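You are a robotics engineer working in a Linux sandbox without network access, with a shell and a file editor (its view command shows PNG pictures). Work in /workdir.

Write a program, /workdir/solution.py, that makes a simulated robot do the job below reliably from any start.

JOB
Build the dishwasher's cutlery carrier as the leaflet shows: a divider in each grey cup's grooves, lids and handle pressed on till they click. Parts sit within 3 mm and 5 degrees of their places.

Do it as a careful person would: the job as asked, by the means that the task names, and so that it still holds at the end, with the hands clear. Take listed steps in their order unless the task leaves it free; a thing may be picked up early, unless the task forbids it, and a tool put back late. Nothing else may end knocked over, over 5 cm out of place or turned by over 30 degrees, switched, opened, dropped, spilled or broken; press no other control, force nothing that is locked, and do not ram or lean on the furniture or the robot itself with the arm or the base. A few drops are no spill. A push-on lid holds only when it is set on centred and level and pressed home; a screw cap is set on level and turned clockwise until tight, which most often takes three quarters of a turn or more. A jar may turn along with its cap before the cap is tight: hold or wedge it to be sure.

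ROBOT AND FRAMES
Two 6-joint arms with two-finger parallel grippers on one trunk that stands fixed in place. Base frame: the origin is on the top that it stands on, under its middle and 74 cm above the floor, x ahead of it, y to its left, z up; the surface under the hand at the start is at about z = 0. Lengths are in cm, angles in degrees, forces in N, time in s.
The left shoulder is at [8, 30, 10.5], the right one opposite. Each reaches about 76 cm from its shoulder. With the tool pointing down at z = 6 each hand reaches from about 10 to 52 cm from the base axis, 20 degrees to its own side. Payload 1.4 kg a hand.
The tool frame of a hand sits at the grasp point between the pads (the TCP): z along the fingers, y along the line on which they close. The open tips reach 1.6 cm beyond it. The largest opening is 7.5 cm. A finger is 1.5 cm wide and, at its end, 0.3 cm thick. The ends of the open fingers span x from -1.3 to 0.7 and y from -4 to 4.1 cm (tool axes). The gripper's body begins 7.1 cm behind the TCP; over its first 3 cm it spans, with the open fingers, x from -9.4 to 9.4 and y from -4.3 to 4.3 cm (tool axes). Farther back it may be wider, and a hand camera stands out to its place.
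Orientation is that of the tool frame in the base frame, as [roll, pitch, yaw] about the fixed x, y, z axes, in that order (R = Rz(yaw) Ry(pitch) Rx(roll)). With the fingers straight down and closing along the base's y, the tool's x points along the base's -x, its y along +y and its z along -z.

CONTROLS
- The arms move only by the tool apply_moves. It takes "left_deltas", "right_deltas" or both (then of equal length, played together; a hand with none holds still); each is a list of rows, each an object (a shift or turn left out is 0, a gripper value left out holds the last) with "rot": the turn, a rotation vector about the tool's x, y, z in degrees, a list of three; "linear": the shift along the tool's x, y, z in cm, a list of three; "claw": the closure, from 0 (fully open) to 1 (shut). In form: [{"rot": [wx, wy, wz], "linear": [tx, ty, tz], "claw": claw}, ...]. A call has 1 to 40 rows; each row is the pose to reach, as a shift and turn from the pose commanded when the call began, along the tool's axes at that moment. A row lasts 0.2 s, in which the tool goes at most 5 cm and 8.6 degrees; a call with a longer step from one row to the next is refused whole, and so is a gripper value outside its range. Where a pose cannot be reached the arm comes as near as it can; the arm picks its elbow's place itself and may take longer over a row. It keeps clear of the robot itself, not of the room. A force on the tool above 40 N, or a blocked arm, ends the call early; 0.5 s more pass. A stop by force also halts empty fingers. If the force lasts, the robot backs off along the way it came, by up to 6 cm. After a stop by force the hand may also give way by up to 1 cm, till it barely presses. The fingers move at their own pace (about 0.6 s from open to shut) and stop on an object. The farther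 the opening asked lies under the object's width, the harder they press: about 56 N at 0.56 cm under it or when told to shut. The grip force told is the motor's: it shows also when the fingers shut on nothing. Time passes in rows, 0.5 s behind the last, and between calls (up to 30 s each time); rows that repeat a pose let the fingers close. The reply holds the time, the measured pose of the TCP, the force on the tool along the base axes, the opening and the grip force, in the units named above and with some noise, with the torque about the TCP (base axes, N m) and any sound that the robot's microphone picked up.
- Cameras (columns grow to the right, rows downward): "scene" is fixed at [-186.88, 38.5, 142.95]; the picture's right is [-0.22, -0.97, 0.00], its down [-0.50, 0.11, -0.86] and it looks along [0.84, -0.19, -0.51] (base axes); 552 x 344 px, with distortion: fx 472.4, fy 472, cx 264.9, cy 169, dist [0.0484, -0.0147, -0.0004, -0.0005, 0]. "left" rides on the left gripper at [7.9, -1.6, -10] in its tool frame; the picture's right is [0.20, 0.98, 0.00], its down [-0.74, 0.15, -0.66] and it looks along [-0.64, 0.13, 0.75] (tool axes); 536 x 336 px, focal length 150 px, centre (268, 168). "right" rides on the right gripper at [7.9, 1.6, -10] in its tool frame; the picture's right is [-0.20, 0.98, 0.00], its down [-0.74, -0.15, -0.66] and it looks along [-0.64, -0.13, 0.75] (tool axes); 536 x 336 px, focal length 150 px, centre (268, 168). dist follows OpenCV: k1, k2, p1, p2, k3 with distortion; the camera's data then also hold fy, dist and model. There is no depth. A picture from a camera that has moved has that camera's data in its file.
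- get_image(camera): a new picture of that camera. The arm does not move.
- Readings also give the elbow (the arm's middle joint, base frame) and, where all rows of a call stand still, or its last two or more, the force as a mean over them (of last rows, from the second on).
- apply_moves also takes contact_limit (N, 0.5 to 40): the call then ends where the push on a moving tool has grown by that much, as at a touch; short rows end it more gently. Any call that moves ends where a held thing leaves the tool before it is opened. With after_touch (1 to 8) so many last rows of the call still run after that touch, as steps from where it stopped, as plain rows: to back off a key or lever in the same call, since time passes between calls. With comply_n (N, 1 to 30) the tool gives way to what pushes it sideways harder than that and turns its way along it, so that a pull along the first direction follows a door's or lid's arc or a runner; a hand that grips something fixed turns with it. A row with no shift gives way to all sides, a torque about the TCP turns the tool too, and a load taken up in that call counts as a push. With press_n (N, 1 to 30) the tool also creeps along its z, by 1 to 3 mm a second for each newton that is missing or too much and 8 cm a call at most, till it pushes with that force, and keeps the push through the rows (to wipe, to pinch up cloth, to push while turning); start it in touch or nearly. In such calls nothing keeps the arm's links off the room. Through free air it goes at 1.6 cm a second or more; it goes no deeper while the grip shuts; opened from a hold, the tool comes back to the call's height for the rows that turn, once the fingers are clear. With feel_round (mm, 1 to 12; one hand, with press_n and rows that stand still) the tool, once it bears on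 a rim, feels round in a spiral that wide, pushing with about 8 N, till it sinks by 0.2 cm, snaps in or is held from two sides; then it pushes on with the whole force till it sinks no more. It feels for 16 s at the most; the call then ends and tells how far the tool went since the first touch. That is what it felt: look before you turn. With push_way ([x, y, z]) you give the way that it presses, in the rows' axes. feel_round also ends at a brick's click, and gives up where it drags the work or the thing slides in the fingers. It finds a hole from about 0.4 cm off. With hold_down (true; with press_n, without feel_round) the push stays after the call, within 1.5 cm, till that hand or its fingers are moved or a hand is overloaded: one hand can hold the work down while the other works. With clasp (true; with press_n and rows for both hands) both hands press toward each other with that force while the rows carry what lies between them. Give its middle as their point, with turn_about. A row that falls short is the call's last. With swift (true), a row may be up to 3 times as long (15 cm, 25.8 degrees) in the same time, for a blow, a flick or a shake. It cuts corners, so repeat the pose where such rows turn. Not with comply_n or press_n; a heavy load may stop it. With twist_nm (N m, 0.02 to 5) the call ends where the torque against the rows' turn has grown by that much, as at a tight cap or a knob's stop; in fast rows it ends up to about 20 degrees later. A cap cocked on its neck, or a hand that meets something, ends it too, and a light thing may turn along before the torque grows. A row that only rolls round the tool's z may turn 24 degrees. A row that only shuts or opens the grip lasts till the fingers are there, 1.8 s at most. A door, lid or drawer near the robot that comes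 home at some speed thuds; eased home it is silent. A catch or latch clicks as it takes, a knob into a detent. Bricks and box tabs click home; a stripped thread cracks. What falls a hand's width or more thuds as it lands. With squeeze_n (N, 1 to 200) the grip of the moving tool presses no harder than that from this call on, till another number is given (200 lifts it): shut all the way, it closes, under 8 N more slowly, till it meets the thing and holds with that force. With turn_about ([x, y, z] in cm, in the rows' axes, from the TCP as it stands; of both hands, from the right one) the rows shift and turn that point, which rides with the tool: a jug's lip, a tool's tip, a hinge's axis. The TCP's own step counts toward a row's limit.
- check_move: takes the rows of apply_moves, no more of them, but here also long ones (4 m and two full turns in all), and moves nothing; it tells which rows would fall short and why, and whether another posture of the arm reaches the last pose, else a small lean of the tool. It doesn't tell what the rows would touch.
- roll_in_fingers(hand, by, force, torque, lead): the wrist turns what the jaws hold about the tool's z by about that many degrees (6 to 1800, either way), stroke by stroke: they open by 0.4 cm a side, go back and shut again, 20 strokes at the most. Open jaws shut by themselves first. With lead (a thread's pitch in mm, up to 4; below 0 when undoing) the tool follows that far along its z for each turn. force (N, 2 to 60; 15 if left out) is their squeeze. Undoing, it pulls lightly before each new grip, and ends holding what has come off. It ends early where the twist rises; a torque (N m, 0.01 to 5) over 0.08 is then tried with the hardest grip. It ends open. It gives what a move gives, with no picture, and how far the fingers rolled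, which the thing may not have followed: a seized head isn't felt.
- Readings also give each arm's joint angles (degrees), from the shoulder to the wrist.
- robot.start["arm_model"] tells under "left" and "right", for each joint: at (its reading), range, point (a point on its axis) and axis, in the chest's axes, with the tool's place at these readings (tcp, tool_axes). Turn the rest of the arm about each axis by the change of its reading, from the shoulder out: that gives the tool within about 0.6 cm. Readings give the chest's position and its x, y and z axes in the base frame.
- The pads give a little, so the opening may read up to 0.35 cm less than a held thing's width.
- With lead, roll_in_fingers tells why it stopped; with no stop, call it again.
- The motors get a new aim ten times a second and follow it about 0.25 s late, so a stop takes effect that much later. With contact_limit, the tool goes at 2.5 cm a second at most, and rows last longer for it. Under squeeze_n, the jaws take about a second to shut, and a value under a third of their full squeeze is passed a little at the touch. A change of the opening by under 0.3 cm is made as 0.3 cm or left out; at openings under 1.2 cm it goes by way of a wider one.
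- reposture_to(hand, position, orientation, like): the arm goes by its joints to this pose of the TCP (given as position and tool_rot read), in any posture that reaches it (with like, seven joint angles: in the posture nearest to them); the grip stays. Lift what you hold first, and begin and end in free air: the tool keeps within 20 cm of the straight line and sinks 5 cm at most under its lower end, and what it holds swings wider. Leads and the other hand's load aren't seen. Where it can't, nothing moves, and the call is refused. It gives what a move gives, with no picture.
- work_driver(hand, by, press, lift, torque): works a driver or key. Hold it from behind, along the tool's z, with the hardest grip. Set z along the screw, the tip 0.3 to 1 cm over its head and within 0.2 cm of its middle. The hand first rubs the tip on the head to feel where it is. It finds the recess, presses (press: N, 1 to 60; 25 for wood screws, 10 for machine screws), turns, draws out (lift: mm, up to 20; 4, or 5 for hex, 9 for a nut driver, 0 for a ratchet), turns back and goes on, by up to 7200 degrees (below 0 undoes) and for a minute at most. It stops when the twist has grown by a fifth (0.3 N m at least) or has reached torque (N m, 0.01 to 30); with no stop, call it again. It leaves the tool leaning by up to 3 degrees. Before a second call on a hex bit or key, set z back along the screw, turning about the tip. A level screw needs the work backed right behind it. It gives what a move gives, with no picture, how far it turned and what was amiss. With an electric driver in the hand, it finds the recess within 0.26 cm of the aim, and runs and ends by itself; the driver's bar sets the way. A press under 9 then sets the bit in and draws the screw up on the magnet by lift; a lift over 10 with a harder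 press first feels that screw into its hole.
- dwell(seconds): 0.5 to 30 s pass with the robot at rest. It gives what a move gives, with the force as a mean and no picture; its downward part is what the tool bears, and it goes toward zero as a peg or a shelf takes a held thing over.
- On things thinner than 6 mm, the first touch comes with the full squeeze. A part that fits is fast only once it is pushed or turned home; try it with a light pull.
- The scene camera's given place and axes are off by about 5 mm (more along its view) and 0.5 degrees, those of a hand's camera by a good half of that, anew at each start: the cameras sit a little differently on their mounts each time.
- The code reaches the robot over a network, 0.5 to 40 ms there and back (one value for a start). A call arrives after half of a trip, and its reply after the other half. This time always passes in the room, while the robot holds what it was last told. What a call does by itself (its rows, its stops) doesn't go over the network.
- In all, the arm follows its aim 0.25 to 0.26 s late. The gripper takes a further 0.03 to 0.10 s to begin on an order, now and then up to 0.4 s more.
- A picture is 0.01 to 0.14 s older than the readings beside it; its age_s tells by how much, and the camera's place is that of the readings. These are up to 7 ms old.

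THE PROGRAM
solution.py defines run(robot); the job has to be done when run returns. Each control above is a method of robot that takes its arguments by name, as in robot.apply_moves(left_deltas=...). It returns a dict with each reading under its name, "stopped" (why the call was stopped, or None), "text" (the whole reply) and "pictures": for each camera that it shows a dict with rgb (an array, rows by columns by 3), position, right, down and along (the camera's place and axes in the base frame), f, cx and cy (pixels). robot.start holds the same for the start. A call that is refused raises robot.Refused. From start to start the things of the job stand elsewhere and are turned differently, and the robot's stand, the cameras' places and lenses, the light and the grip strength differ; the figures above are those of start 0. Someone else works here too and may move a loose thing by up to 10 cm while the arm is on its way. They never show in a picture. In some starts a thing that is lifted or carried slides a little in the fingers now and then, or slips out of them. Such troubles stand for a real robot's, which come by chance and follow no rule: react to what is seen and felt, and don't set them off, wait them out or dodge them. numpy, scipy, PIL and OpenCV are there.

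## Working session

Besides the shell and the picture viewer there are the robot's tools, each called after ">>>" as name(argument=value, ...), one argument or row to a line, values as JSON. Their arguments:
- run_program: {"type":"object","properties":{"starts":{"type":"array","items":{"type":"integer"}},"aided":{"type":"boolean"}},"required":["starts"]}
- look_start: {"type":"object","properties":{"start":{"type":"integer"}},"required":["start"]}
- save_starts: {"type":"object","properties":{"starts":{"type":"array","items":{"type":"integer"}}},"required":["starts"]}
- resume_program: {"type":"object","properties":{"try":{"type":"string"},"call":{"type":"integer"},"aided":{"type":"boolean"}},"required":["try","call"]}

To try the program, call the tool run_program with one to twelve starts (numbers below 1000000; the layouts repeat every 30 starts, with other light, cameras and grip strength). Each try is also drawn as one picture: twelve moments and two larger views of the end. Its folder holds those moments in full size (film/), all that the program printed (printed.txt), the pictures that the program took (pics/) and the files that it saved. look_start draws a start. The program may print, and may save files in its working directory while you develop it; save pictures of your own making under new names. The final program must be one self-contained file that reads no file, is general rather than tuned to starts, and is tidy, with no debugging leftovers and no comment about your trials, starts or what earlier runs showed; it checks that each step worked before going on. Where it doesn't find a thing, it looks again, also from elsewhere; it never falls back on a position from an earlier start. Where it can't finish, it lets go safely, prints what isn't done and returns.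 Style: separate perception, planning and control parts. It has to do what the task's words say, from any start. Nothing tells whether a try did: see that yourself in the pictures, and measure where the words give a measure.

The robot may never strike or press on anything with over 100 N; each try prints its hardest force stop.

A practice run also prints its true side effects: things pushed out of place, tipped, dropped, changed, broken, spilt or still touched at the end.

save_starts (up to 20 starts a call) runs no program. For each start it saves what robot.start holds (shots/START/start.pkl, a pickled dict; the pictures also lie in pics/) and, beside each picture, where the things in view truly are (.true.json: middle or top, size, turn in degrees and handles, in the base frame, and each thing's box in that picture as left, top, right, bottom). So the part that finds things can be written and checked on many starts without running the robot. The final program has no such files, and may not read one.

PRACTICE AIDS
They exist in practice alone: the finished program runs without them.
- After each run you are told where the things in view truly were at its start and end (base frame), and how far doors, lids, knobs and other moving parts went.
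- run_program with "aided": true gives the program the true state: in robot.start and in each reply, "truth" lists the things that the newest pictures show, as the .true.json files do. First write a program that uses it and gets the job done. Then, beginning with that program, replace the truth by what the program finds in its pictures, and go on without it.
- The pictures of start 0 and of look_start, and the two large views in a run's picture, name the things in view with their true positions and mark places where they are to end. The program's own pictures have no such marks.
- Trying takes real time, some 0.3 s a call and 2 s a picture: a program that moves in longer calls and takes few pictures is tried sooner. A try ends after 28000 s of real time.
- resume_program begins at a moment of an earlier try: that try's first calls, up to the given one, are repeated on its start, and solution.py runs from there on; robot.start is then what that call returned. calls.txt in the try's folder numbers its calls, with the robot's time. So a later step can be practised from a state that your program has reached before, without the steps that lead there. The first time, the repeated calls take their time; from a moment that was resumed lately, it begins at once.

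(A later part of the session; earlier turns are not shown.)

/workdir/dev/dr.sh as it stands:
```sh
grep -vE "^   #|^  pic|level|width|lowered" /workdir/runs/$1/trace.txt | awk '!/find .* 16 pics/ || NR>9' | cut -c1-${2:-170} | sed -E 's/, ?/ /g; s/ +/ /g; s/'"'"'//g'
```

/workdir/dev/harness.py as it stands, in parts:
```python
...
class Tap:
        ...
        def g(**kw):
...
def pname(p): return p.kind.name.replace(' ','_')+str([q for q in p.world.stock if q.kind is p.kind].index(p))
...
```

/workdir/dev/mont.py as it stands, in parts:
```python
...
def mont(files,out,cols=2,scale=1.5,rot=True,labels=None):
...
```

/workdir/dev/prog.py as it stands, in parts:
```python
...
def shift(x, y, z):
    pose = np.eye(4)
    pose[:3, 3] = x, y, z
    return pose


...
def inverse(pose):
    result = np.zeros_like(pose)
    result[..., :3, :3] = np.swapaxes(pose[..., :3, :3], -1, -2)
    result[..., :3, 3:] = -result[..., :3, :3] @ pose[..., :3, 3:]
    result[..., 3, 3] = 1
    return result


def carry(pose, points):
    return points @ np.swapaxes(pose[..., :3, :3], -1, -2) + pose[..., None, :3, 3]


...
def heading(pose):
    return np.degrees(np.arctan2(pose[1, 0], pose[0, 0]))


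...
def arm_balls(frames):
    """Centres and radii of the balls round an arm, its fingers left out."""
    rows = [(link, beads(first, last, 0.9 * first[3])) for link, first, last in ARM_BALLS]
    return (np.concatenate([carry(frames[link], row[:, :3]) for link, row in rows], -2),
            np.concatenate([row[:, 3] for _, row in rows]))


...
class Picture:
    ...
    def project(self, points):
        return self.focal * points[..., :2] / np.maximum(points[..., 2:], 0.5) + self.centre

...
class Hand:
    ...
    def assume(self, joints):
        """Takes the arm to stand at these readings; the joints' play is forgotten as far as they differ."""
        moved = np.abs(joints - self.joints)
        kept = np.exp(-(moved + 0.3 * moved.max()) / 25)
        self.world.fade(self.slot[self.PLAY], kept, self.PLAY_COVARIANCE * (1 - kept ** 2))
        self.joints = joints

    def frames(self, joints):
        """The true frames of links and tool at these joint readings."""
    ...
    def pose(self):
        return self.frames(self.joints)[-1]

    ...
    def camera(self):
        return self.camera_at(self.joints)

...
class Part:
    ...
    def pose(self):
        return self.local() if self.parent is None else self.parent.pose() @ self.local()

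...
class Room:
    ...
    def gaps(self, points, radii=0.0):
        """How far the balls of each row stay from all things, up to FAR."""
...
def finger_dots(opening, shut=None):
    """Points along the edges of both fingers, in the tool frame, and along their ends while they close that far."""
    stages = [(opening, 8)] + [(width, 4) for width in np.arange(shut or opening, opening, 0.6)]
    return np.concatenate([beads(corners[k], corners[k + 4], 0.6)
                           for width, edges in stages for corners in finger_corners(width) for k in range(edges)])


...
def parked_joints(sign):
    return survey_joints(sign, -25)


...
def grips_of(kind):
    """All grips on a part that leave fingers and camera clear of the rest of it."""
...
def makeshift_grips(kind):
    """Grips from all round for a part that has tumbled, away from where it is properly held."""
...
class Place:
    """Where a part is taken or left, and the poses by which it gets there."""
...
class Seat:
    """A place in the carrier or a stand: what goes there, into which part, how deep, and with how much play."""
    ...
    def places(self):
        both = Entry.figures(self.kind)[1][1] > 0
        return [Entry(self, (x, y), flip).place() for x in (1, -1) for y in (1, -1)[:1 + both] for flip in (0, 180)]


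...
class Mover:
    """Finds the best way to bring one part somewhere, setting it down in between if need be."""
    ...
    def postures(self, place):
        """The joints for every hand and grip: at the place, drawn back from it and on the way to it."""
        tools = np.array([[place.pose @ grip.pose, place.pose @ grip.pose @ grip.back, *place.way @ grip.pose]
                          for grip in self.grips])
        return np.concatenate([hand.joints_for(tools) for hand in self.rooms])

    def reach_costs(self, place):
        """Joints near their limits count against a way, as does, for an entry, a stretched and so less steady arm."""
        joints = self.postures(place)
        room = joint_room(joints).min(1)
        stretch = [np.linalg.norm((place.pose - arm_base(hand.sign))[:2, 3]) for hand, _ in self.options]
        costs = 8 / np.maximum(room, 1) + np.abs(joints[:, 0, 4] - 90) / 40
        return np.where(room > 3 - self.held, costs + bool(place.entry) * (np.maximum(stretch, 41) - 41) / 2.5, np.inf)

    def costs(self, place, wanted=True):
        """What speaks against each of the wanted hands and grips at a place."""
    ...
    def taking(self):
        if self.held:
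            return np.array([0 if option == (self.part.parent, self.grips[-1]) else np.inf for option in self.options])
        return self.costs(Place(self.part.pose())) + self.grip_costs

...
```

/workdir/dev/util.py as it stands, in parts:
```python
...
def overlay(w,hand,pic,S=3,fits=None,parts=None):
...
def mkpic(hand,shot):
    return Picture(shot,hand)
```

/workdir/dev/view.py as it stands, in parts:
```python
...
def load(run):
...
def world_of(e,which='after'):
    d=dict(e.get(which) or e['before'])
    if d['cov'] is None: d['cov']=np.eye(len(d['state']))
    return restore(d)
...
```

```bash
cd /workdir; for s in 70 72 73; do echo == $s; bash dev/dr.sh 019_start$s 150 | sed -n '/DROP/,$p' | grep -v CHECKP | head -24; done
```

```text
== 70
DROP grey cup 3 12
[107.4 #46] SETBACK Setback(the grey cup slipped out of the fingers)
 find grey_cup1 True 3 pics [0.64 0.40 0.36 0.29 0.41 0.52 0.24 0.32 0.18 0.11] [16.2 -2.88] 79 err [-0.1 -0.18] 7s
[120.2 #55] grey cup right cost 2.24 [0. 4.35 8.9 ] [1 1]
[154.6 #74] grey cup right cost 2.58 [2.75 2. 8.9 ] [-1 1]
[188.3 #93] grey cup right cost 4.94 [2.75 2. 8.9 ] [28. 4.]
[208.6 #107] grey cup right cost 1.31 [-2.75 -2. 8.9 ] [-1 1]
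[237.2 #126] green cup right cost 1.69 [-2.75 -2. 8.9 ] [-1 1]
[265.0 #145] haul green cup right 1.87 [ 21.39 -19.28]
[286.8 #155] divider right cost 2.17 [0. 0. 8.2] [-1 1]
DROP divider 6 23
[300.6 #165] SETBACK Setback(the divider slipped out of the fingers)
 find divider1 False 3 pics [0.16 0.11 0.00 0.00 0.00 0.00 0.00 0.21 0.00 0.30 0.09] [ 33.26 -53.34] 2 err - 3s
 find divider1 True 6 pics [0.12 0.16 0.16 0.63 0.27 0.61 0.25 0.20 0.14 0.30 0.14] [ 41.29 -39.49] 91 err [-0.46 -0.
[335.5 #183] divider right cost 2.28 [0. 0. 8.2] [-1 1]
[379.7 #205] divider right cost 2.30 [0. 0. 8.2] [-1 1]
[414.9 #226] SETBACK Setback(no way to seat a divider)
 find divider1 True 3 pics [0.00 0.23 0.16 0.42 0.00 0.00 0.49 0.00 0.00 -0.30 -0.00] [ 41.28 -39.54] 91 err [-0.47 -
[433.8 #235] SETBACK Setback(no way to seat a divider)
 find divider1 True 3 pics [0.18 0.15 0.19 0.48 0.39 0.22 0.21 0.25 0.20 -0.30 -0.30] [ 50.17 -39.33] -89 err [-0.48 
[457.6 #244] SETBACK Setback(no way to seat a divider)
 find divider1 True 3 pics [0.13 0.21 0.14 0.58 0.00 0.18 0.21 0.00 0.00 -0.30 0.19] [ 50.24 -39.22] -89 err [-0.41 -
[483.2 #253] SETBACK Setback(no way to seat a divider)
 find divider1 True 3 pics [0.24 0.19 0.00 0.43 0.00 0.00 0.00 0.12 0.14 -0.30 -0.04] [ 41.32 -39.57] 91 err [-0.43 -
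== 72
DROP green cup 10 27
[201.1 #107] SETBACK Setback(the green cup slipped out of the fingers)
 find green_cup0 True 3 pics [0.30 0.20 0.18 0.47 0.47 0.53 0.50 0.25 0.26 -0.08] [48.28 -0.84] -66 err [-0.48 0.21] 6s
[214.5 #116] green cup right cost 5.08 [0. 3.13 1.65] None
[235.9 #124] hand over green cup left 14.40 True [-0. -3.17 4.9 ] [32.6 -5.06 29.35]
[267.3 #136] hand over green cup right 0.71 False [ 2.75 -2. 8.9 ] [36.9 -3.72 30.2 ]
[286.4 #148] SETBACK Setback(missed the green cup)
[292.6 #149] hand over green cup right 0.65 False [-2.75 -2. 8.9 ] [33.74 -5.94 21.09]
[309.2 #161] SETBACK Setback(missed the green cup)
[316.5 #162] hand over green cup right 0.65 False [-2.75 -2. 8.9 ] [39.07 -1.76 20.23]
[332.4 #174] SETBACK Setback(missed the green cup)
[339.7 #175] hand over green cup right 0.71 False [ 2.75 -2. 8.9 ] [40.25 1.84 25.72]
[355.2 #187] SETBACK Setback(missed the green cup)
[360.6 #188] hand over green cup right 1.09 False [-2.75 2. 8.9 ] [29.35 5.81 24.85]
[378.4 #200] SETBACK Setback(missed the green cup)
[386.4 #201] hand over green cup right 0.71 False [-2.75 2. 8.9 ] [27.58 6.55 21.21]
[404.0 #213] SETBACK Setback(missed the green cup)
[411.7 #214] hand over green cup right 0.86 False [-2.75 -2. 8.9 ] [41.03 10.08 27.69]
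[428.5 #226] SETBACK Setback(missed the green cup)
[435.9 #227] hand over green cup right 1.02 False [2.75 2. 8.9 ] [38.34 -4.19 28.67]
[451.7 #239] SETBACK Setback(missed the green cup)
[457.2 #240] hand over green cup right 0.85 False [2.75 2. 8.9 ] [33.55 1.62 30.18]
[472.6 #252] SETBACK Setback(missed the green cup)
== 73
DROP grey cup 3 21
[106.7 #46] SETBACK Setback(the grey cup slipped out of the fingers)
 find grey_cup1 True 3 pics [0.65 0.29 0.24 0.40 0.55 0.54 0.54 0.09 0.09 0.13] [51.42 29.91] 18 err [-0.28 0.11] 6s
[122.3 #55] grey cup left cost 1.73 [0. 4.35 8.9 ] [1 1]
[158.8 #74] grey cup left cost 2.01 [0. 4.35 8.9 ] [-1 1]
[189.5 #96] grey cup left cost 3.41 [ 0. -4.35 8.9 ] [-1 1]
[218.1 #116] green cup left cost 3.11 [0. 4.35 8.9 ] [-1 1]
[252.4 #138] divider right cost 2.23 [0. 0. 8.2] [-1 1]
DROP divider 2 18
[264.6 #148] SETBACK Setback(the divider slipped out of the fingers)
 find divider2 True 3 pics [0.00 0.19 0.23 0.65 0.57 0.58 0.27 0.54 0.23 -0.30 0.16] [ 43.68 -22.18] -163 err [-0.16 
[279.2 #157] divider right cost 2.61 [0. 0. 8.2] [-1 1]
[320.5 #180] divider right cost 14.26 [0. 0.66 3.24] None
[332.1 #188] SETBACK Setback(no way to seat a divider)
[332.1 #188] SETBACK Setback(no way to seat a divider)
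[332.1 #188] SETBACK Setback(no way to seat a divider)
[332.1 #188] SETBACK Setback(no way to seat a divider)
[332.1 #188] SETBACK Setback(no way to seat a divider)
[332.1 #188] SETBACK Setback(no way to seat a divider)
[332.1 #188] SETBACK Setback(no way to seat a divider)
[332.1 #188] SETBACK Setback(no way to seat a divider)
[332.1 #188] SETBACK Setback(no way to seat a divider)
[332.1 #188] SETBACK Setback(no way to seat a divider)
```

```bash
cd /workdir; cat dev/view.py | sed -n 14,40p; for s in 74 77 78 79; do echo == $s; bash dev/dr.sh 019_start$s 150 | sed -n '/DROP/,$p' | grep -v CHECKP | head -18; done
```

```text
    if d['cov'] is None: d['cov']=np.eye(len(d['state']))
    return restore(d)
if __name__=='__main__':
    P=load(sys.argv[1]); idx=eval(sys.argv[2]); cols=int(sys.argv[3]) if len(sys.argv)>3 else 2; S=int(sys.argv[4]) if len(sys.argv)>4 else 2
    crop=eval(sys.argv[5]) if len(sys.argv)>5 else None; mode=sys.argv[6] if len(sys.argv)>6 else 'o'
    ims=[];labs=[]
    for i in idx:
        e=P[i]; w=world_of(e); h=w.hands[e['h']]; pic=mkpic(h,e['pic'])
        for m in mode:
            im=overlay(w,h,pic,S) if m=='o' else cv2.resize(np.ascontiguousarray((255*(pic.rgb[...,::-1]/255.)**.8).astype(np.uint8)),None,fx=S,fy=S,interpolation=cv2.INTER_CUBIC)
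            if crop: im=im[crop[1]*S:crop[3]*S,crop[0]*S:crop[2]*S]
            ims.append(im); labs.append(f"{i} t={e['t']}")
    mont(ims,'/workdir/dev/m.png',cols,1,rot=False,labels=labs)
== 74
DROP divider 7 15
[367.5 #187] SETBACK Setback(the divider slipped out of the fingers)
 find divider2 False 3 pics [0.16 0.07 0.08 0.21 0.16 0.14 0.11 0.09 0.19 0.15 0.11] [ 44.52 -33.7 ] 3 err - 4s
 find divider2 False 6 pics [0.09 0.00 0.10 0.14 0.12 0.07 0.15 0.11 0.19 0.21 0.06] [ 44.52 -33.7 ] 3 err - 7s
 find divider2 False 14 pics [0.10 0.00 0.10] [3.62 0.2 ] 61 err - 4s
 find divider2 False 22 pics [0.11 0.08 0.10] [ 35.54 -65.47] 124 err - 6s
 find divider2 False 6 pics [0.10 0.00 0.07 0.08 0.09 0.10 0.20 0.12 0.07 0.19 0.02] [ 44.58 -33.82] 3 err - 6s
 find divider2 False 22 pics [0.10 0.11 0.13] [54.31 -4.02] 95 err - 6s
[478.0 #239] SETBACK Setback(cannot find the divider)
 find divider2 True 3 pics [0.12 0.00 0.00 0.44 0.31 0.18 0.21 0.30 0.38 0.27 -0.11] [ 31.07 -28.41] 101 err [0.41 0.
[512.7 #248] divider right cost 2.44 [0. 0. 8.2] [-1 1]
[551.8 #269] divider right cost 2.16 [0. 0. 8.2] [-1 1]
[585.9 #292] haul grey cup right 1.57 [25.78 -1.55]
[601.1 #302] SETBACK Setback(no way to seat a divider)
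 find divider2 True 3 pics [0.15 0.14 0.12 0.21 0.20 0.36 0.13 0.12 0.13 -0.30 -0.06] [ 31.08 -29.02] 101 err [0.41 0
[619.5 #311] SETBACK Setback(no way to seat a divider)
 find divider2 True 3 pics [0.11 0.06 0.12 0.44 0.14 0.19 0.12 0.21 0.27 0.16 -0.03] [ 31.23 -28.96] 101 err [0.54 0.
[642.0 #320] SETBACK Setback(no way to seat a divider)
== 77
DROP divider 15 17
[293.4 #157] SETBACK Setback(the divider slipped out of the fingers)
 find divider2 True 3 pics [0.21 0.10 0.15 0.79 0.18 0.17 0.11 0.78 0.27 0.14 -0.30] [25.32 2.14] 50 err [ 0.46 -0.2
[308.1 #166] divider right cost 7.09 [-0. -0.7 1.2] None
[324.3 #174] hand over divider left 1.75 False [0. 0. 8.2] [37.29 -8.14 26.44]
[344.8 #187] divider left cost 1.06 [-0.05 -0.03 8.13] [1 1]
[376.2 #203] haul green cup right 1.60 [ 21.29 -19.26]
[389.9 #213] divider right cost 3.18 [0. 0. 8.2] [-1 1]
[423.7 #236] SETBACK Setback(no way to seat a divider)
 find divider_stand0 True 3 pics [0.57 0.10 0.15] [ 26.12 -36.23] -1 err [ 0.52 -0.43] 1s
[441.9 #245] SETBACK Setback(no way to seat a divider)
 find divider_stand0 True 3 pics [0.44 0.17 0.17] [ 26.11 -36.17] -1 err [ 0.51 -0.37] 1s
[462.0 #254] SETBACK Setback(no way to seat a divider)
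 find divider_stand0 True 3 pics [0.49 0.12 0.12] [ 26.14 -36.06] -1 err [ 0.54 -0.26] 1s
[482.0 #263] SETBACK Setback(no way to seat a divider)
 find divider_stand0 True 3 pics [0.43 0.19 0.14] [ 26.17 -36.17] -1 err [ 0.57 -0.37] 1s
[502.4 #272] SETBACK Setback(no way to seat a divider)
 find divider_stand0 True 3 pics [0.42 0.10 0.13] [ 26.14 -36.08] -1 err [ 0.54 -0.28] 1s
== 78
DROP green cup 20 25
[204.5 #107] SETBACK Setback(the green cup slipped out of the fingers)
 find green_cup0 True 3 pics [0.19 0.12 0.46 0.15 0.28 0.16 0.16 0.21 0.03] [38.29 -9.33] -5 err [1.13 0.39] 6s
[241.3 #118] haul grey cup left 1.41 [23.77 2.47]
[256.3 #128] SETBACK Setback(no way to seat a green cup)
 find green_cup0 True 3 pics [0.17 0.13 0.61 0.15 0.18 0.12 0.23 0.27 0.01] [38.19 -9.3 ] -7 err [1. 0.42] 6s
[276.3 #138] SETBACK Setback(no way to seat a green cup)
 find green_cup0 True 3 pics [0.18 0.16 0.14 0.46 0.16 0.21 0.20 0.17 0.20 0.06] [38.22 -9.29] -2 err [1.01 0.45] 6s
[302.7 #147] SETBACK Setback(no way to seat a green cup)
 find green_cup0 True 3 pics [0.19 0.16 0.12 0.54 0.25 0.26 0.17 0.16 0.18 0.04] [ 36. -19.11] -4 err [0.98 0.36] 6s
[339.6 #157] green cup left cost 13.98 [ 0. -4.35 8.9 ] [ 30. -12.]
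[351.7 #165] SETBACK Setback(missed the green cup)
 find green_cup0 True 3 pics [0.14 0.60 0.60 0.59 0.59 0.59 0.38 0.01] [ 35.9 -10.59] -29 err [1. 0.43] 5s
[375.9 #175] SETBACK Setback(no way to seat a green cup)
 find green_cup0 True 3 pics [0.17 0.16 0.51 0.51 0.43 0.47 0.50 0.47 -0.03] [ 31.18 -19.46] -27 err [1.05 0.34] 5s
[413.9 #185] green cup left cost 10.18 [ 0.25 -4.35 10.61] None
[427.5 #193] SETBACK Setback(missed the green cup)
 find green_cup0 True 3 pics [0.13 0.13 0.53 0.26 0.14 0.51 0.12 0.12 0.02] [ 28.55 -17.84] -34 err [1.12 0.36] 6s
== 79
DROP slotted lid 2 14
[420.6 #235] SETBACK Setback(the slotted lid slipped out of the fingers)
 find slotted_lid0 True 3 pics [0.57 0.04 0.10 0.23 0.29 0.26 0.22 0.29 0.34 0.26] [ 39.32 -15.96] 84 err [-0.28 0.04] 
[434.6 #244] slotted lid right cost 2.18 [0. 0. 2.8] [-1 1]
[476.6 #268] slotted lid right cost 2.08 [0. 0. 2.8] [1 1]
[509.1 #291] slotted lid right cost 2.60 [0. 0. 2.8] [1 1]
[542.8 #315] mesh lid right cost 4.07 [0. 0. 2.8] [1 1]
DROP mesh lid 16 18
[559.4 #325] SETBACK Setback(the mesh lid slipped out of the fingers)
 find mesh_lid0 False 3 pics [0.29 0.25 0.30 0.27 0.22 0.24 0.31] [ 21.26 -20.27] 85 err - 3s
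 find mesh_lid0 False 6 pics [0.17 0.16 0.23 0.22 0.27 0.22 0.30] [ 21.23 -20.32] 85 err - 6s
 find mesh_lid0 False 14 pics [] [ 21.23 -20.32] 85 err - 0s
 find mesh_lid0 False 22 pics [] [ 21.23 -20.32] 85 err - 1s
 find mesh_lid0 True 6 pics [0.40 0.20 0.09 0.30 0.07 0.27 0.22] [ 22.03 -19.56] 174 err [1.44 0.47] 6s
[654.9 #377] SETBACK Setback(no way to seat a mesh lid)
 find mesh_lid0 True 3 pics [0.00 0.00 0.00 0.26 0.34 0.30 0.24 0.30 0.31 0.43] [ 21.4 -20.22] 82 err [0.96 0.88] 4s
[678.4 #386] mesh lid right cost 3.93 [0. 0. 2.8] [-1 1]
[692.2 #394] SETBACK Setback(missed the mesh lid)
```

```bash
cd /workdir/dev; cat t_plan.py | head -50; cat > t_77.py <<'E'
from view import *
from t_rescue import T
import glob
def builder_at(run,k):
    """the checkpointed builder with the world of picture k"""
    P=load(run); e=P[k]; w=world_of(e)
    return w,e
w,e=builder_at('019_start77',-1)
for h in w.hands.values(): h.assume(parked_joints(h.sign))
D=[p for p in w.all(DIVIDER) if p.parent.kind is DIVIDER_STAND][0]; print(D.pose()[:3,3])
cup=[c for c in w.all(GREY_CUP) if not any(p.parent is c for p in w.stock)][0]; print(cup.pose()[:3,3])
seat=Seat(DIVIDER,cup,shift(0,0,CUP_FLOOR),CUP_HEIGHT-CUP_FLOOR,np.eye(6))
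m=Mover(w,D); n=len(m.grips); pl=Place(D.pose())
print('take reach',m.reach_costs(pl)[n:]); print('take',m.taking[n:]); print('left',m.taking[:n].min())
print('leave',np.min([m.costs(g) for g in seat.places()],0)[n:])
print([ '%.1f/%.0f/%.0f'%(g.pose[2,3],np.degrees(np.arcsin(g.pose[0,2])),np.sign(g.pose[1,1])) for g in m.grips])
for p in w.parts: print(p.kind.name,p.pose()[:2,3],'%.0f'%heading(p.pose()),end='; ')
E
python3 t_77.py
```

```text
from t_feat import *
def seeded(s):
    class R: start=pickle.load(open(f'/workdir/shots/{s}/start.pkl','rb'))
    b=Builder(R); T=things(s); place_truth(b.world,T)
    for t in T:
        if 'leaflet' in t['name']: b.world.missing()[0].lay(on_table(*t['centre'][:2],t['yaw']%180)@shift(0,9.6,0)@turn('x',30))
    for h in b.arms: h.assume(parked_joints(h.sign))
    return b
if __name__=='__main__':
 for s in eval(sys.argv[1]):
    b=seeded(s); txt=['']; t0=time.time()
    def pitch(g): return np.degrees(np.arccos(-g.pose[2,2]))*np.sign(-g.pose[2,0]*-1)
    def carry_out(m):
        if m.place.entry:
            seat=m.place.entry.seat; txt[0]+=' %s'%f'{m.hand.side[0]}{pitch(m.grip):+.0f}/{m.cost:.1f}'.ljust(9); m.part.put(seat.holder,seat.local,seat.play); seat.part=m.part
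        else: txt[0]+=f' ({m.hand.side[0]}>{m.place.pose[0,3]:.0f},{m.place.pose[1,3]:.0f})'; m.part.lay(m.place.pose)
    def haul(m):
        p=m.place.pose@inverse(m.part.pose())@b.frame.pose(); o=b.frame.pose(); txt[0]+=f' [{m.hand.side[0]}{m.cost:.0f} {o[0,3]:.0f},{o[1,3]:.0f},{heading(o)%180:.0f}>{p[0,3]:.0f},{p[1,3]:.0f},{heading(p)%180:.0f}]'; b.frame.lay(p)
    def seek(root): root.lay(on_table(30,25,0)); txt[0]+=' ?'
    b.carry_out,b.haul,b.seek=carry_out,haul,seek
    for n in range(25):
        try:
            if not b.advance(): break
        except Setback as e:
            seat=b.next_seat(); p=[p for p in b.world.stock if p.kind is seat.kind and all(p is not o.part for o in b.seats)][0]
            p.put(seat.holder,seat.local,seat.play); seat.part=p; txt[0]+=' --------'
    print('%2d'%s,txt[0],'%.0fs'%(time.time()-t0),flush=True)Traceback (most recent call last):
  File "/workdir/dev/t_77.py", line 10, in <module>
    D=[p for p in w.all(DIVIDER) if p.parent.kind is DIVIDER_STAND][0]; print(D.pose()[:3,3])
      ~~~~~~~~~~~~~~~~~~~~~~~~~~~~~~~~~~~~~~~~~~~~~~~~~~~~~~~~~~~~~^^^
IndexError: list index out of range
```

```bash
cd /workdir/dev; sed -i "s/^for h in w.hands.values(): h.assume/for p in w.stock: p.found=True\n&/" t_77.py; python3 t_77.py
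```

```text
[ 18.27 -35.92   1.22]
[ 21.52 -13.27   0.38]
take reach [ inf  inf  inf 1.3  1.06 1.02 1.09 1.31 2.43  inf  inf  inf  inf  inf  inf  inf  inf  inf  inf  inf  inf  inf  inf 1.52 1.17 1.08 1.15 1.37 2.73  inf  inf  inf  inf  inf  inf  inf  inf  inf  inf
  inf]
take [ inf  inf  inf  inf  inf  inf  inf  inf  inf  inf  inf  inf  inf  inf  inf  inf  inf  inf  inf  inf  inf  inf  inf 2.97  inf  inf  inf  inf  inf  inf  inf  inf  inf  inf  inf  inf  inf  inf  inf
  inf]
left inf
leave [ inf  inf  inf  inf 2.19 1.75 1.85 2.24  inf  inf  inf  inf  inf  inf 2.19 1.75 1.85 2.24  inf  inf  inf  inf  inf  inf 2.45 1.83 1.81 1.99 2.46 3.18  inf  inf  inf  inf 2.45 1.83 1.81 1.99 2.46
 3.18]
['8.2/-20/1', '8.2/-10/1', '8.2/0/1', '8.2/10/1', '8.2/17/1', '8.2/24/1', '8.2/30/1', '8.2/36/1', '8.2/43/1', '8.2/50/1', '8.2/20/-1', '8.2/10/-1', '8.2/-0/-1', '8.2/-10/-1', '8.2/-17/-1', '8.2/-24/-1', '8.2/-30/-1', '8.2/-36/-1', '8.2/-43/-1', '8.2/-50/-1', '8.7/-20/1', '8.7/-10/1', '8.7/0/1', '8.7/10/1', '8.7/17/1', '8.7/24/1', '8.7/30/1', '8.7/36/1', '8.7/43/1', '8.7/50/1', '8.7/20/-1', '8.7/10/-1', '8.7/-0/-1', '8.7/-10/-1', '8.7/-17/-1', '8.7/-24/-1', '8.7/-30/-1', '8.7/-36/-1', '8.7/-43/-1', '8.7/-50/-1']
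frame [ 21.74 -10.2 ] 87; green cup [ 21.26 -19.51] 87; mesh lid [40.24  2.54] 92; slotted lid [39.88 -6.49] 104; slotted lid [ 40.47 -15.61] 99; slotted lid [ 37.78 -25.53] 98; divider stand [ 26.1 -36.1] -1; divider [ 18.27 -35.92] -1; divider [21.85 -7.05] 87; divider [22.13 -0.93] 87; handle stand [ 35.14 -45.21] -6; handle [ 35.14 -45.21] -6; leaflet [ 52.62 -22.1 ] 92; grey cup [ 21.52 -13.27] 87; grey cup [21.85 -7.05] 87; grey cup [22.12 -0.93] 87; 
```

```bash
cd /workdir/dev; for s in 70 74 78 72 73 79; do echo $s $(grep -A14 "slipped" ../runs/019_start$s/trace.txt | grep -o "^  pic[0-9]*" | tr -d ' pic' | tr '\n' ' ') last $(grep -o "^  pic[0-9]*" ../runs/019_start$s/trace.txt | tail -1); done
cat > mv.py <<'E'
"""mv.py 'run:idx run:idx ...' cols : crops round the tumbled/held part"""
from view import *
ims=[];labs=[]
for item in sys.argv[1].split():
    run,i,*nm=item.split(':'); P=load(run); e=P[int(i)]; w=world_of(e); h=w.hands[e['h']]; pic=mkpic(h,e['pic'])
    parts=[p for p in w.stock if nm and pname(p)==nm[0]]
    c=pic.project(carry(inverse(h.camera())@parts[0].pose(),parts[0].kind.middle[None]))[0] if parts else np.array([268,130])
    S=int(sys.argv[3]) if len(sys.argv)>3 else 2; R=int(sys.argv[4]) if len(sys.argv)>4 else 90
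    x,y=int(np.clip(c[0],R,536-R)),int(np.clip(c[1],R*.8,336-R*.8))
    for p in parts: p.found=True
    ims.append(overlay(w,h,pic,S,parts=parts)[int(y-R*.8)*S:int(y+R*.8)*S,(x-R)*S:(x+R)*S]); labs.append(item[4:])
mont(ims,'/workdir/dev/m.png',int(sys.argv[2]),1,rot=False,labels=labs)
E
```

```text
70 20 22 24 25 26 65 67 69 71 73 75 last pic145
74 72 74 76 78 80 82 last pic179
78 41 43 45 46 47 last pic102
72 41 43 45 46 47 last pic79
73 20 22 24 25 26 57 59 61 62 63 last pic72
79 85 87 89 90 91 115 117 119 121 123 125 last pic204
```

```bash
cd /workdir/dev; grep -n "find\|^  pic" ../runs/019_start70/trace.txt | sed -n '/find divider1 True 6/,+2p' | cut -c1-60;  grep "find\|^  pic\|hand over" ../runs/019_start72/trace.txt | sed -n '/find green_cup0 True 3/,+16p' | cut -c1-170; grep "find\|^  pic" ../runs/019_start74/trace.txt | sed -n '/find divider2 True 3/,+1p' | cut -c1-50 | head -8;  grep "find\|^  pic" ../runs/019_start78/trace.txt | sed -n '/find green_cup0 True 3/,+1p' | cut -c1-50 | head -8
```

```text
199:  find divider1 True 6 pics ['0.12', '0.16', '0.16', '0.
202:  pic76 #185 t=347.6 r jump 0.10 0.26  divider2:0.87/60/
204:  pic77 #187 t=349.2 r jump 0.12 0.19  divider2:0.86/63/
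  find green_cup0 True 3 pics ['0.30', '0.20', '0.18', '0.47', '0.47', '0.53', '0.50', '0.25', '0.26', '-0.08'] [48.28 -0.84] -66 err [-0.48  0.21] 6s
  pic46 #118 t=228.6 r jump 0.18 0.21  green_cup0:0.55/359/0.78 e=[-0.61  0.31 -0.06] 1.6 tilt 89.1/90 others 0.60 0.76 0.00 0.00 0.00
  pic47 #120 t=230.7 r jump 0.19 0.25  green_cup0:0.51/373/0.72 e=[-0.61  0.31 -0.05] 1.6 tilt 89.1/90 others 0.60 0.79 0.00 0.00 0.00
  pic48 #124 t=235.9 r jump 0.06 0.07  green_cup0:0.45/413/0.57 BAD e=[-0.53  0.14 -0.03] 0.7 tilt 88.4/91 others 0.76 0.67 0.00 0.00 0.00
[235.9 #124] hand over green cup left 14.40 True [-0.   -3.17  4.9 ] [32.6  -5.06 29.35]
  pic49 #126 t=248.9 r jump 0.30 0.34  green_cup0:0.48/418/0.56 e=[-0.31  0.15  0.05] -1.5 tilt 78.7/101 others 0.64 0.61 0.74 0.72 0.95
  pic50 #128 t=255.6 l jump 0.33 0.39  green_cup0:0.70/223/0.97 e=[-0.28  0.13  0.02] -1.6 tilt 78.7/101 others 0.79 0.60 0.52 0.68 0.72
  pic51 #130 t=257.5 l jump 0.13 0.08  green_cup0:0.70/209/0.96 e=[-0.23  0.1   0.08] -2.2 tilt 78.7/101 others 0.70 0.70 0.50 0.55 0.67
  pic52 #136 t=267.3 l jump 0.10 0.28  green_cup0:0.81/156/0.70 e=[-0.28  0.16  0.17] -1.1 tilt 78.9/101 others 0.00 0.73 0.61 0.55 0.70
[267.3 #136] hand over green cup right 0.71 False [ 2.75 -2.    8.9 ] [36.9  -3.72 30.2 ]
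  pic53 #138 t=272.6 l jump 0.17 0.42  green_cup0:0.79/154/0.69 e=[-0.3   0.1   0.09] -1.3 tilt 77.0/103 others 0.00 0.63 0.56 0.62 0.68
  pic54 #140 t=276.4 r jump 0.14 0.31  green_cup0:0.63/300/0.86 e=[-0.25  0.11  0.03] -1.5 tilt 76.9/103 others 0.60 0.69 0.73 0.70 0.82
  pic55 #142 t=278.3 r jump 0.02 0.06  green_cup0:0.65/309/0.83 e=[-0.23  0.13 -0.09] -1.2 tilt 76.9/103 others 0.62 0.69 0.71 0.74 0.81
[292.6 #149] hand over green cup right 0.65 False [-2.75 -2.    8.9 ] [33.74 -5.94 21.09]
  pic56 #151 t=295.1 l jump 0.20 0.28  green_cup0:0.75/155/0.69 e=[-0.12  0.2   0.04] -0.3 tilt 52.7/127 others 0.82 0.00 0.52 0.66 0.71
  pic57 #153 t=299.7 r jump 0.24 0.58  green_cup0:0.70/346/0.97 e=[-0.25  0.17  0.02] -0.2 tilt 52.8/127 others 0.00 0.00 0.00 0.00 0.00
  pic58 #155 t=301.3 r jump 0.04 0.11  green_cup0:0.68/368/0.97 e=[-0.24  0.15  0.02] -0.2 tilt 52.8/127 others 0.00 0.00 0.00 0.00 0.00
  find divider2 True 3 pics ['0.12', '0.00', '0.00
  pic105 #250 t=521.8 r jump 0.22 0.67  divider1:0
  find divider2 True 3 pics ['0.15', '0.14', '0.12
  pic131 #314 t=632.8 r jump 0.08 0.08  others 0.6
  find divider2 True 3 pics ['0.11', '0.06', '0.12
  pic137 #323 t=654.6 r jump 0.19 0.31  others 0.8
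  find divider2 True 3 pics ['0.04', '0.09', '0.28
  pic143 #332 t=677.7 r jump 0.16 0.21  others 0.5
  find green_cup0 True 3 pics ['0.19', '0.12', '0.
  pic46 #120 t=244.0 l jump 0.16 0.25  grey_cup1:0
  find green_cup0 True 3 pics ['0.17', '0.13', '0.
  pic56 #141 t=292.8 r jump 0.07 0.34  others 0.65
  find green_cup0 True 3 pics ['0.18', '0.16', '0.
  pic62 #150 t=313.6 r jump 0.06 0.09  others 0.68
  find green_cup0 True 3 pics ['0.19', '0.16', '0.
  pic67 #159 t=343.7 l jump 0.35 0.56  green_cup0:
```

```bash
cd /workdir/dev; python3 mv.py "019_start70:76:divider1 019_start70:72:divider1 019_start74:103:divider2 019_start74:104:divider2 019_start78:45:green_cup0 019_start78:44:green_cup0 019_start72:46:green_cup0 019_start72:54:green_cup0" 4 2 80
```

```text
(no output)
```

View /workdir/dev/m.png

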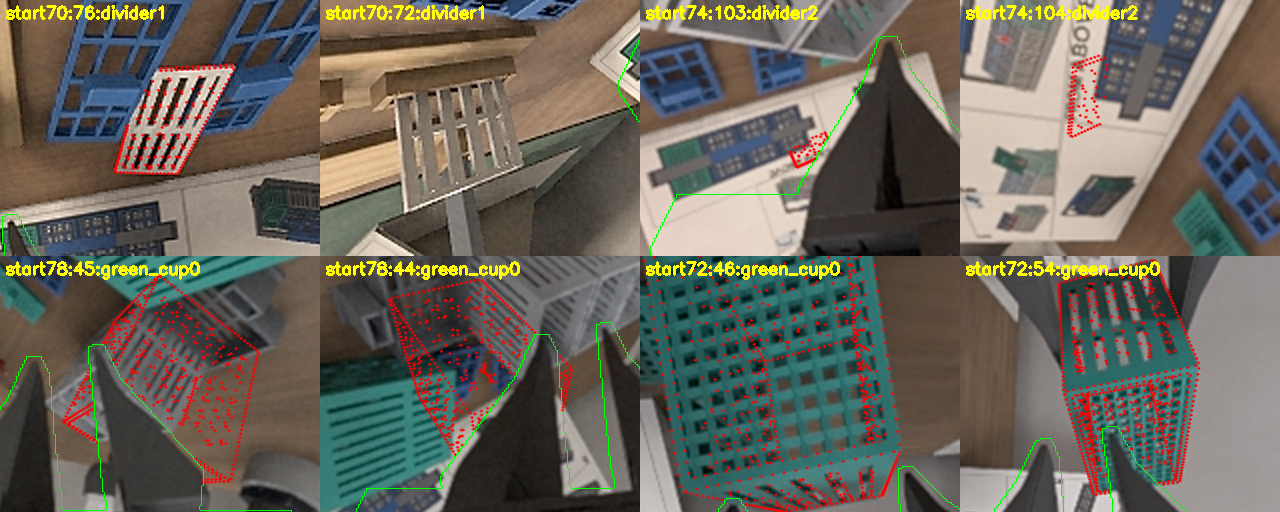

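```bash
cd /workdir/dev; cat > cases.py <<'E'
from view import *
def case(run,k,name,which='before'):
    e=load(run)[k]; w=world_of(e,which)
    for h in w.hands.values(): h.assume(parked_joints(h.sign)); h.opening=3
    for p in w.stock: p.found=True
    part=[p for p in w.stock if pname(p)==name][0]; part.tumbled=True
    return w,part
CASES=[('019_start70',76,'divider1'),('019_start74',105,'divider2'),('019_start74',126,'divider2'),('019_start78',46,'green_cup0'),('019_start73',63,'divider2')]
if __name__=='__main__':
  for c in CASES:
    w,part=case(*c); P=part.pose(); print(c,'mid',carry(P,part.kind.middle[None])[0],'x',P[:3,0],'y',P[:3,1],'z',P[:3,2])
    for flip in [np.eye(4)]+[UPENDED]*(part.kind is DIVIDER):
        part.lay(P@flip); G=grips_of(part.kind)+makeshift_grips(part.kind); m=Mover(w,part,grips=G); pl=Place(part.pose()); rc=m.reach_costs(pl); J=m.postures(pl)
        rows=[]
        for k in np.nonzero(rc<np.inf)[0]:
            h,g=m.options[k]; R=m.rooms[h]; fr=h.frames(J[k]); cen,rad=arm_balls(fr); dots=carry(fr[-1],finger_dots(g.opening,g.width))
            body=min(R.gaps(cen,rad).min(),(cen[...,2]-rad).min()-.6); low=dots[...,2].min()
            if body>0.2 and low>-1.0: rows.append((R.gaps(dots).min(),R.gaps(carry(fr[-1],finger_dots(g.opening,g.width)-[0,0,1.2])).min(),low,g.width,*g.pose[:3,3],m.taking[k]))
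        rows=np.array(sorted(rows,key=lambda r:-r[1])); print('  reach',(rc<np.inf).sum(),'body ok',len(rows)); print(rows[:3])
E
python3 cases.py
```

```text
('019_start70', 76, 'divider1') mid [ 45.74 -39.41   0.87] x [-0.02  0.96  0.28] y [ 0.   -0.28  0.96] z [1.   0.02 0.  ]
  reach 59 body ok 0
[]
  reach 50 body ok 0
[]
('019_start74', 105, 'divider2') mid [ 35.41 -27.58   1.09] x [-0.19  0.98 -0.03] y [-0.12  0.    0.99] z [0.98 0.19 0.11]
  reach 92 body ok 14
[[-0.46  0.19 -0.01  5.1   0.    0.7   3.     inf]
 [-0.48  0.1  -0.11  5.1   0.    0.69  3.12   inf]
 [-0.53  0.09 -0.06  5.1   0.    0.69  2.88   inf]]
  reach 88 body ok 20
[[ 0.02  0.7   0.52  5.1  -0.   -0.7   1.2    inf]
 [-0.12  0.61  0.42  5.1  -0.   -0.69  1.08   inf]
 [-0.03  0.61  0.47  5.1  -0.   -0.69  1.32   inf]]
('019_start74', 126, 'divider2') mid [ 35.18 -28.05   1.19] x [-0.19  0.98  0.02] y [-0.13 -0.04  0.99] z [0.97 0.19 0.14]
  reach 100 body ok 24
[[-0.56  0.11  0.11  5.1   0.    0.7   3.     inf]
 [-0.5   0.03  0.02  5.1   0.    0.69  3.12   inf]
 [-0.57 -0.01  0.04  5.1   0.    0.69  2.88   inf]]
  reach 96 body ok 21
[[-0.41  0.74  0.75  5.1  -0.   -0.7   1.2    inf]
 [-0.35  0.66  0.65  5.1  -0.   -0.69  1.08   inf]
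 [-0.48  0.63  0.67  5.1  -0.   -0.69  1.32   inf]]
('019_start78', 46, 'green_cup0') mid [ 37.23 -14.21   4.65] x [ 0.34 -0.03 -0.94] y [ 0.92 -0.22  0.34] z [-0.21 -0.98 -0.05]
  reach 198 body ok 0
[]
('019_start73', 63, 'divider2') mid [ 42.34 -17.94   1.34] x [-0.95 -0.3  -0.  ] y [-0.01  0.03  1.  ] z [-0.3   0.95 -0.03]
  reach 141 body ok 26
[[-0.36  0.82  0.39  5.1   0.    0.69  3.12   inf]
 [-0.33  0.7   0.38  5.1   0.    0.61  3.35   inf]
 [-0.4   0.7   0.46  5.1   0.    0.7   3.     inf]]
  reach 149 body ok 36
[[-0.55 -0.22  0.38  5.1  -0.   -0.66  3.24   inf]
 [-0.54 -0.37 -0.09  5.1  -0.   -0.19  3.07   inf]
 [-0.54 -0.37  0.46  5.1  -0.   -0.69  3.12   inf]]
```

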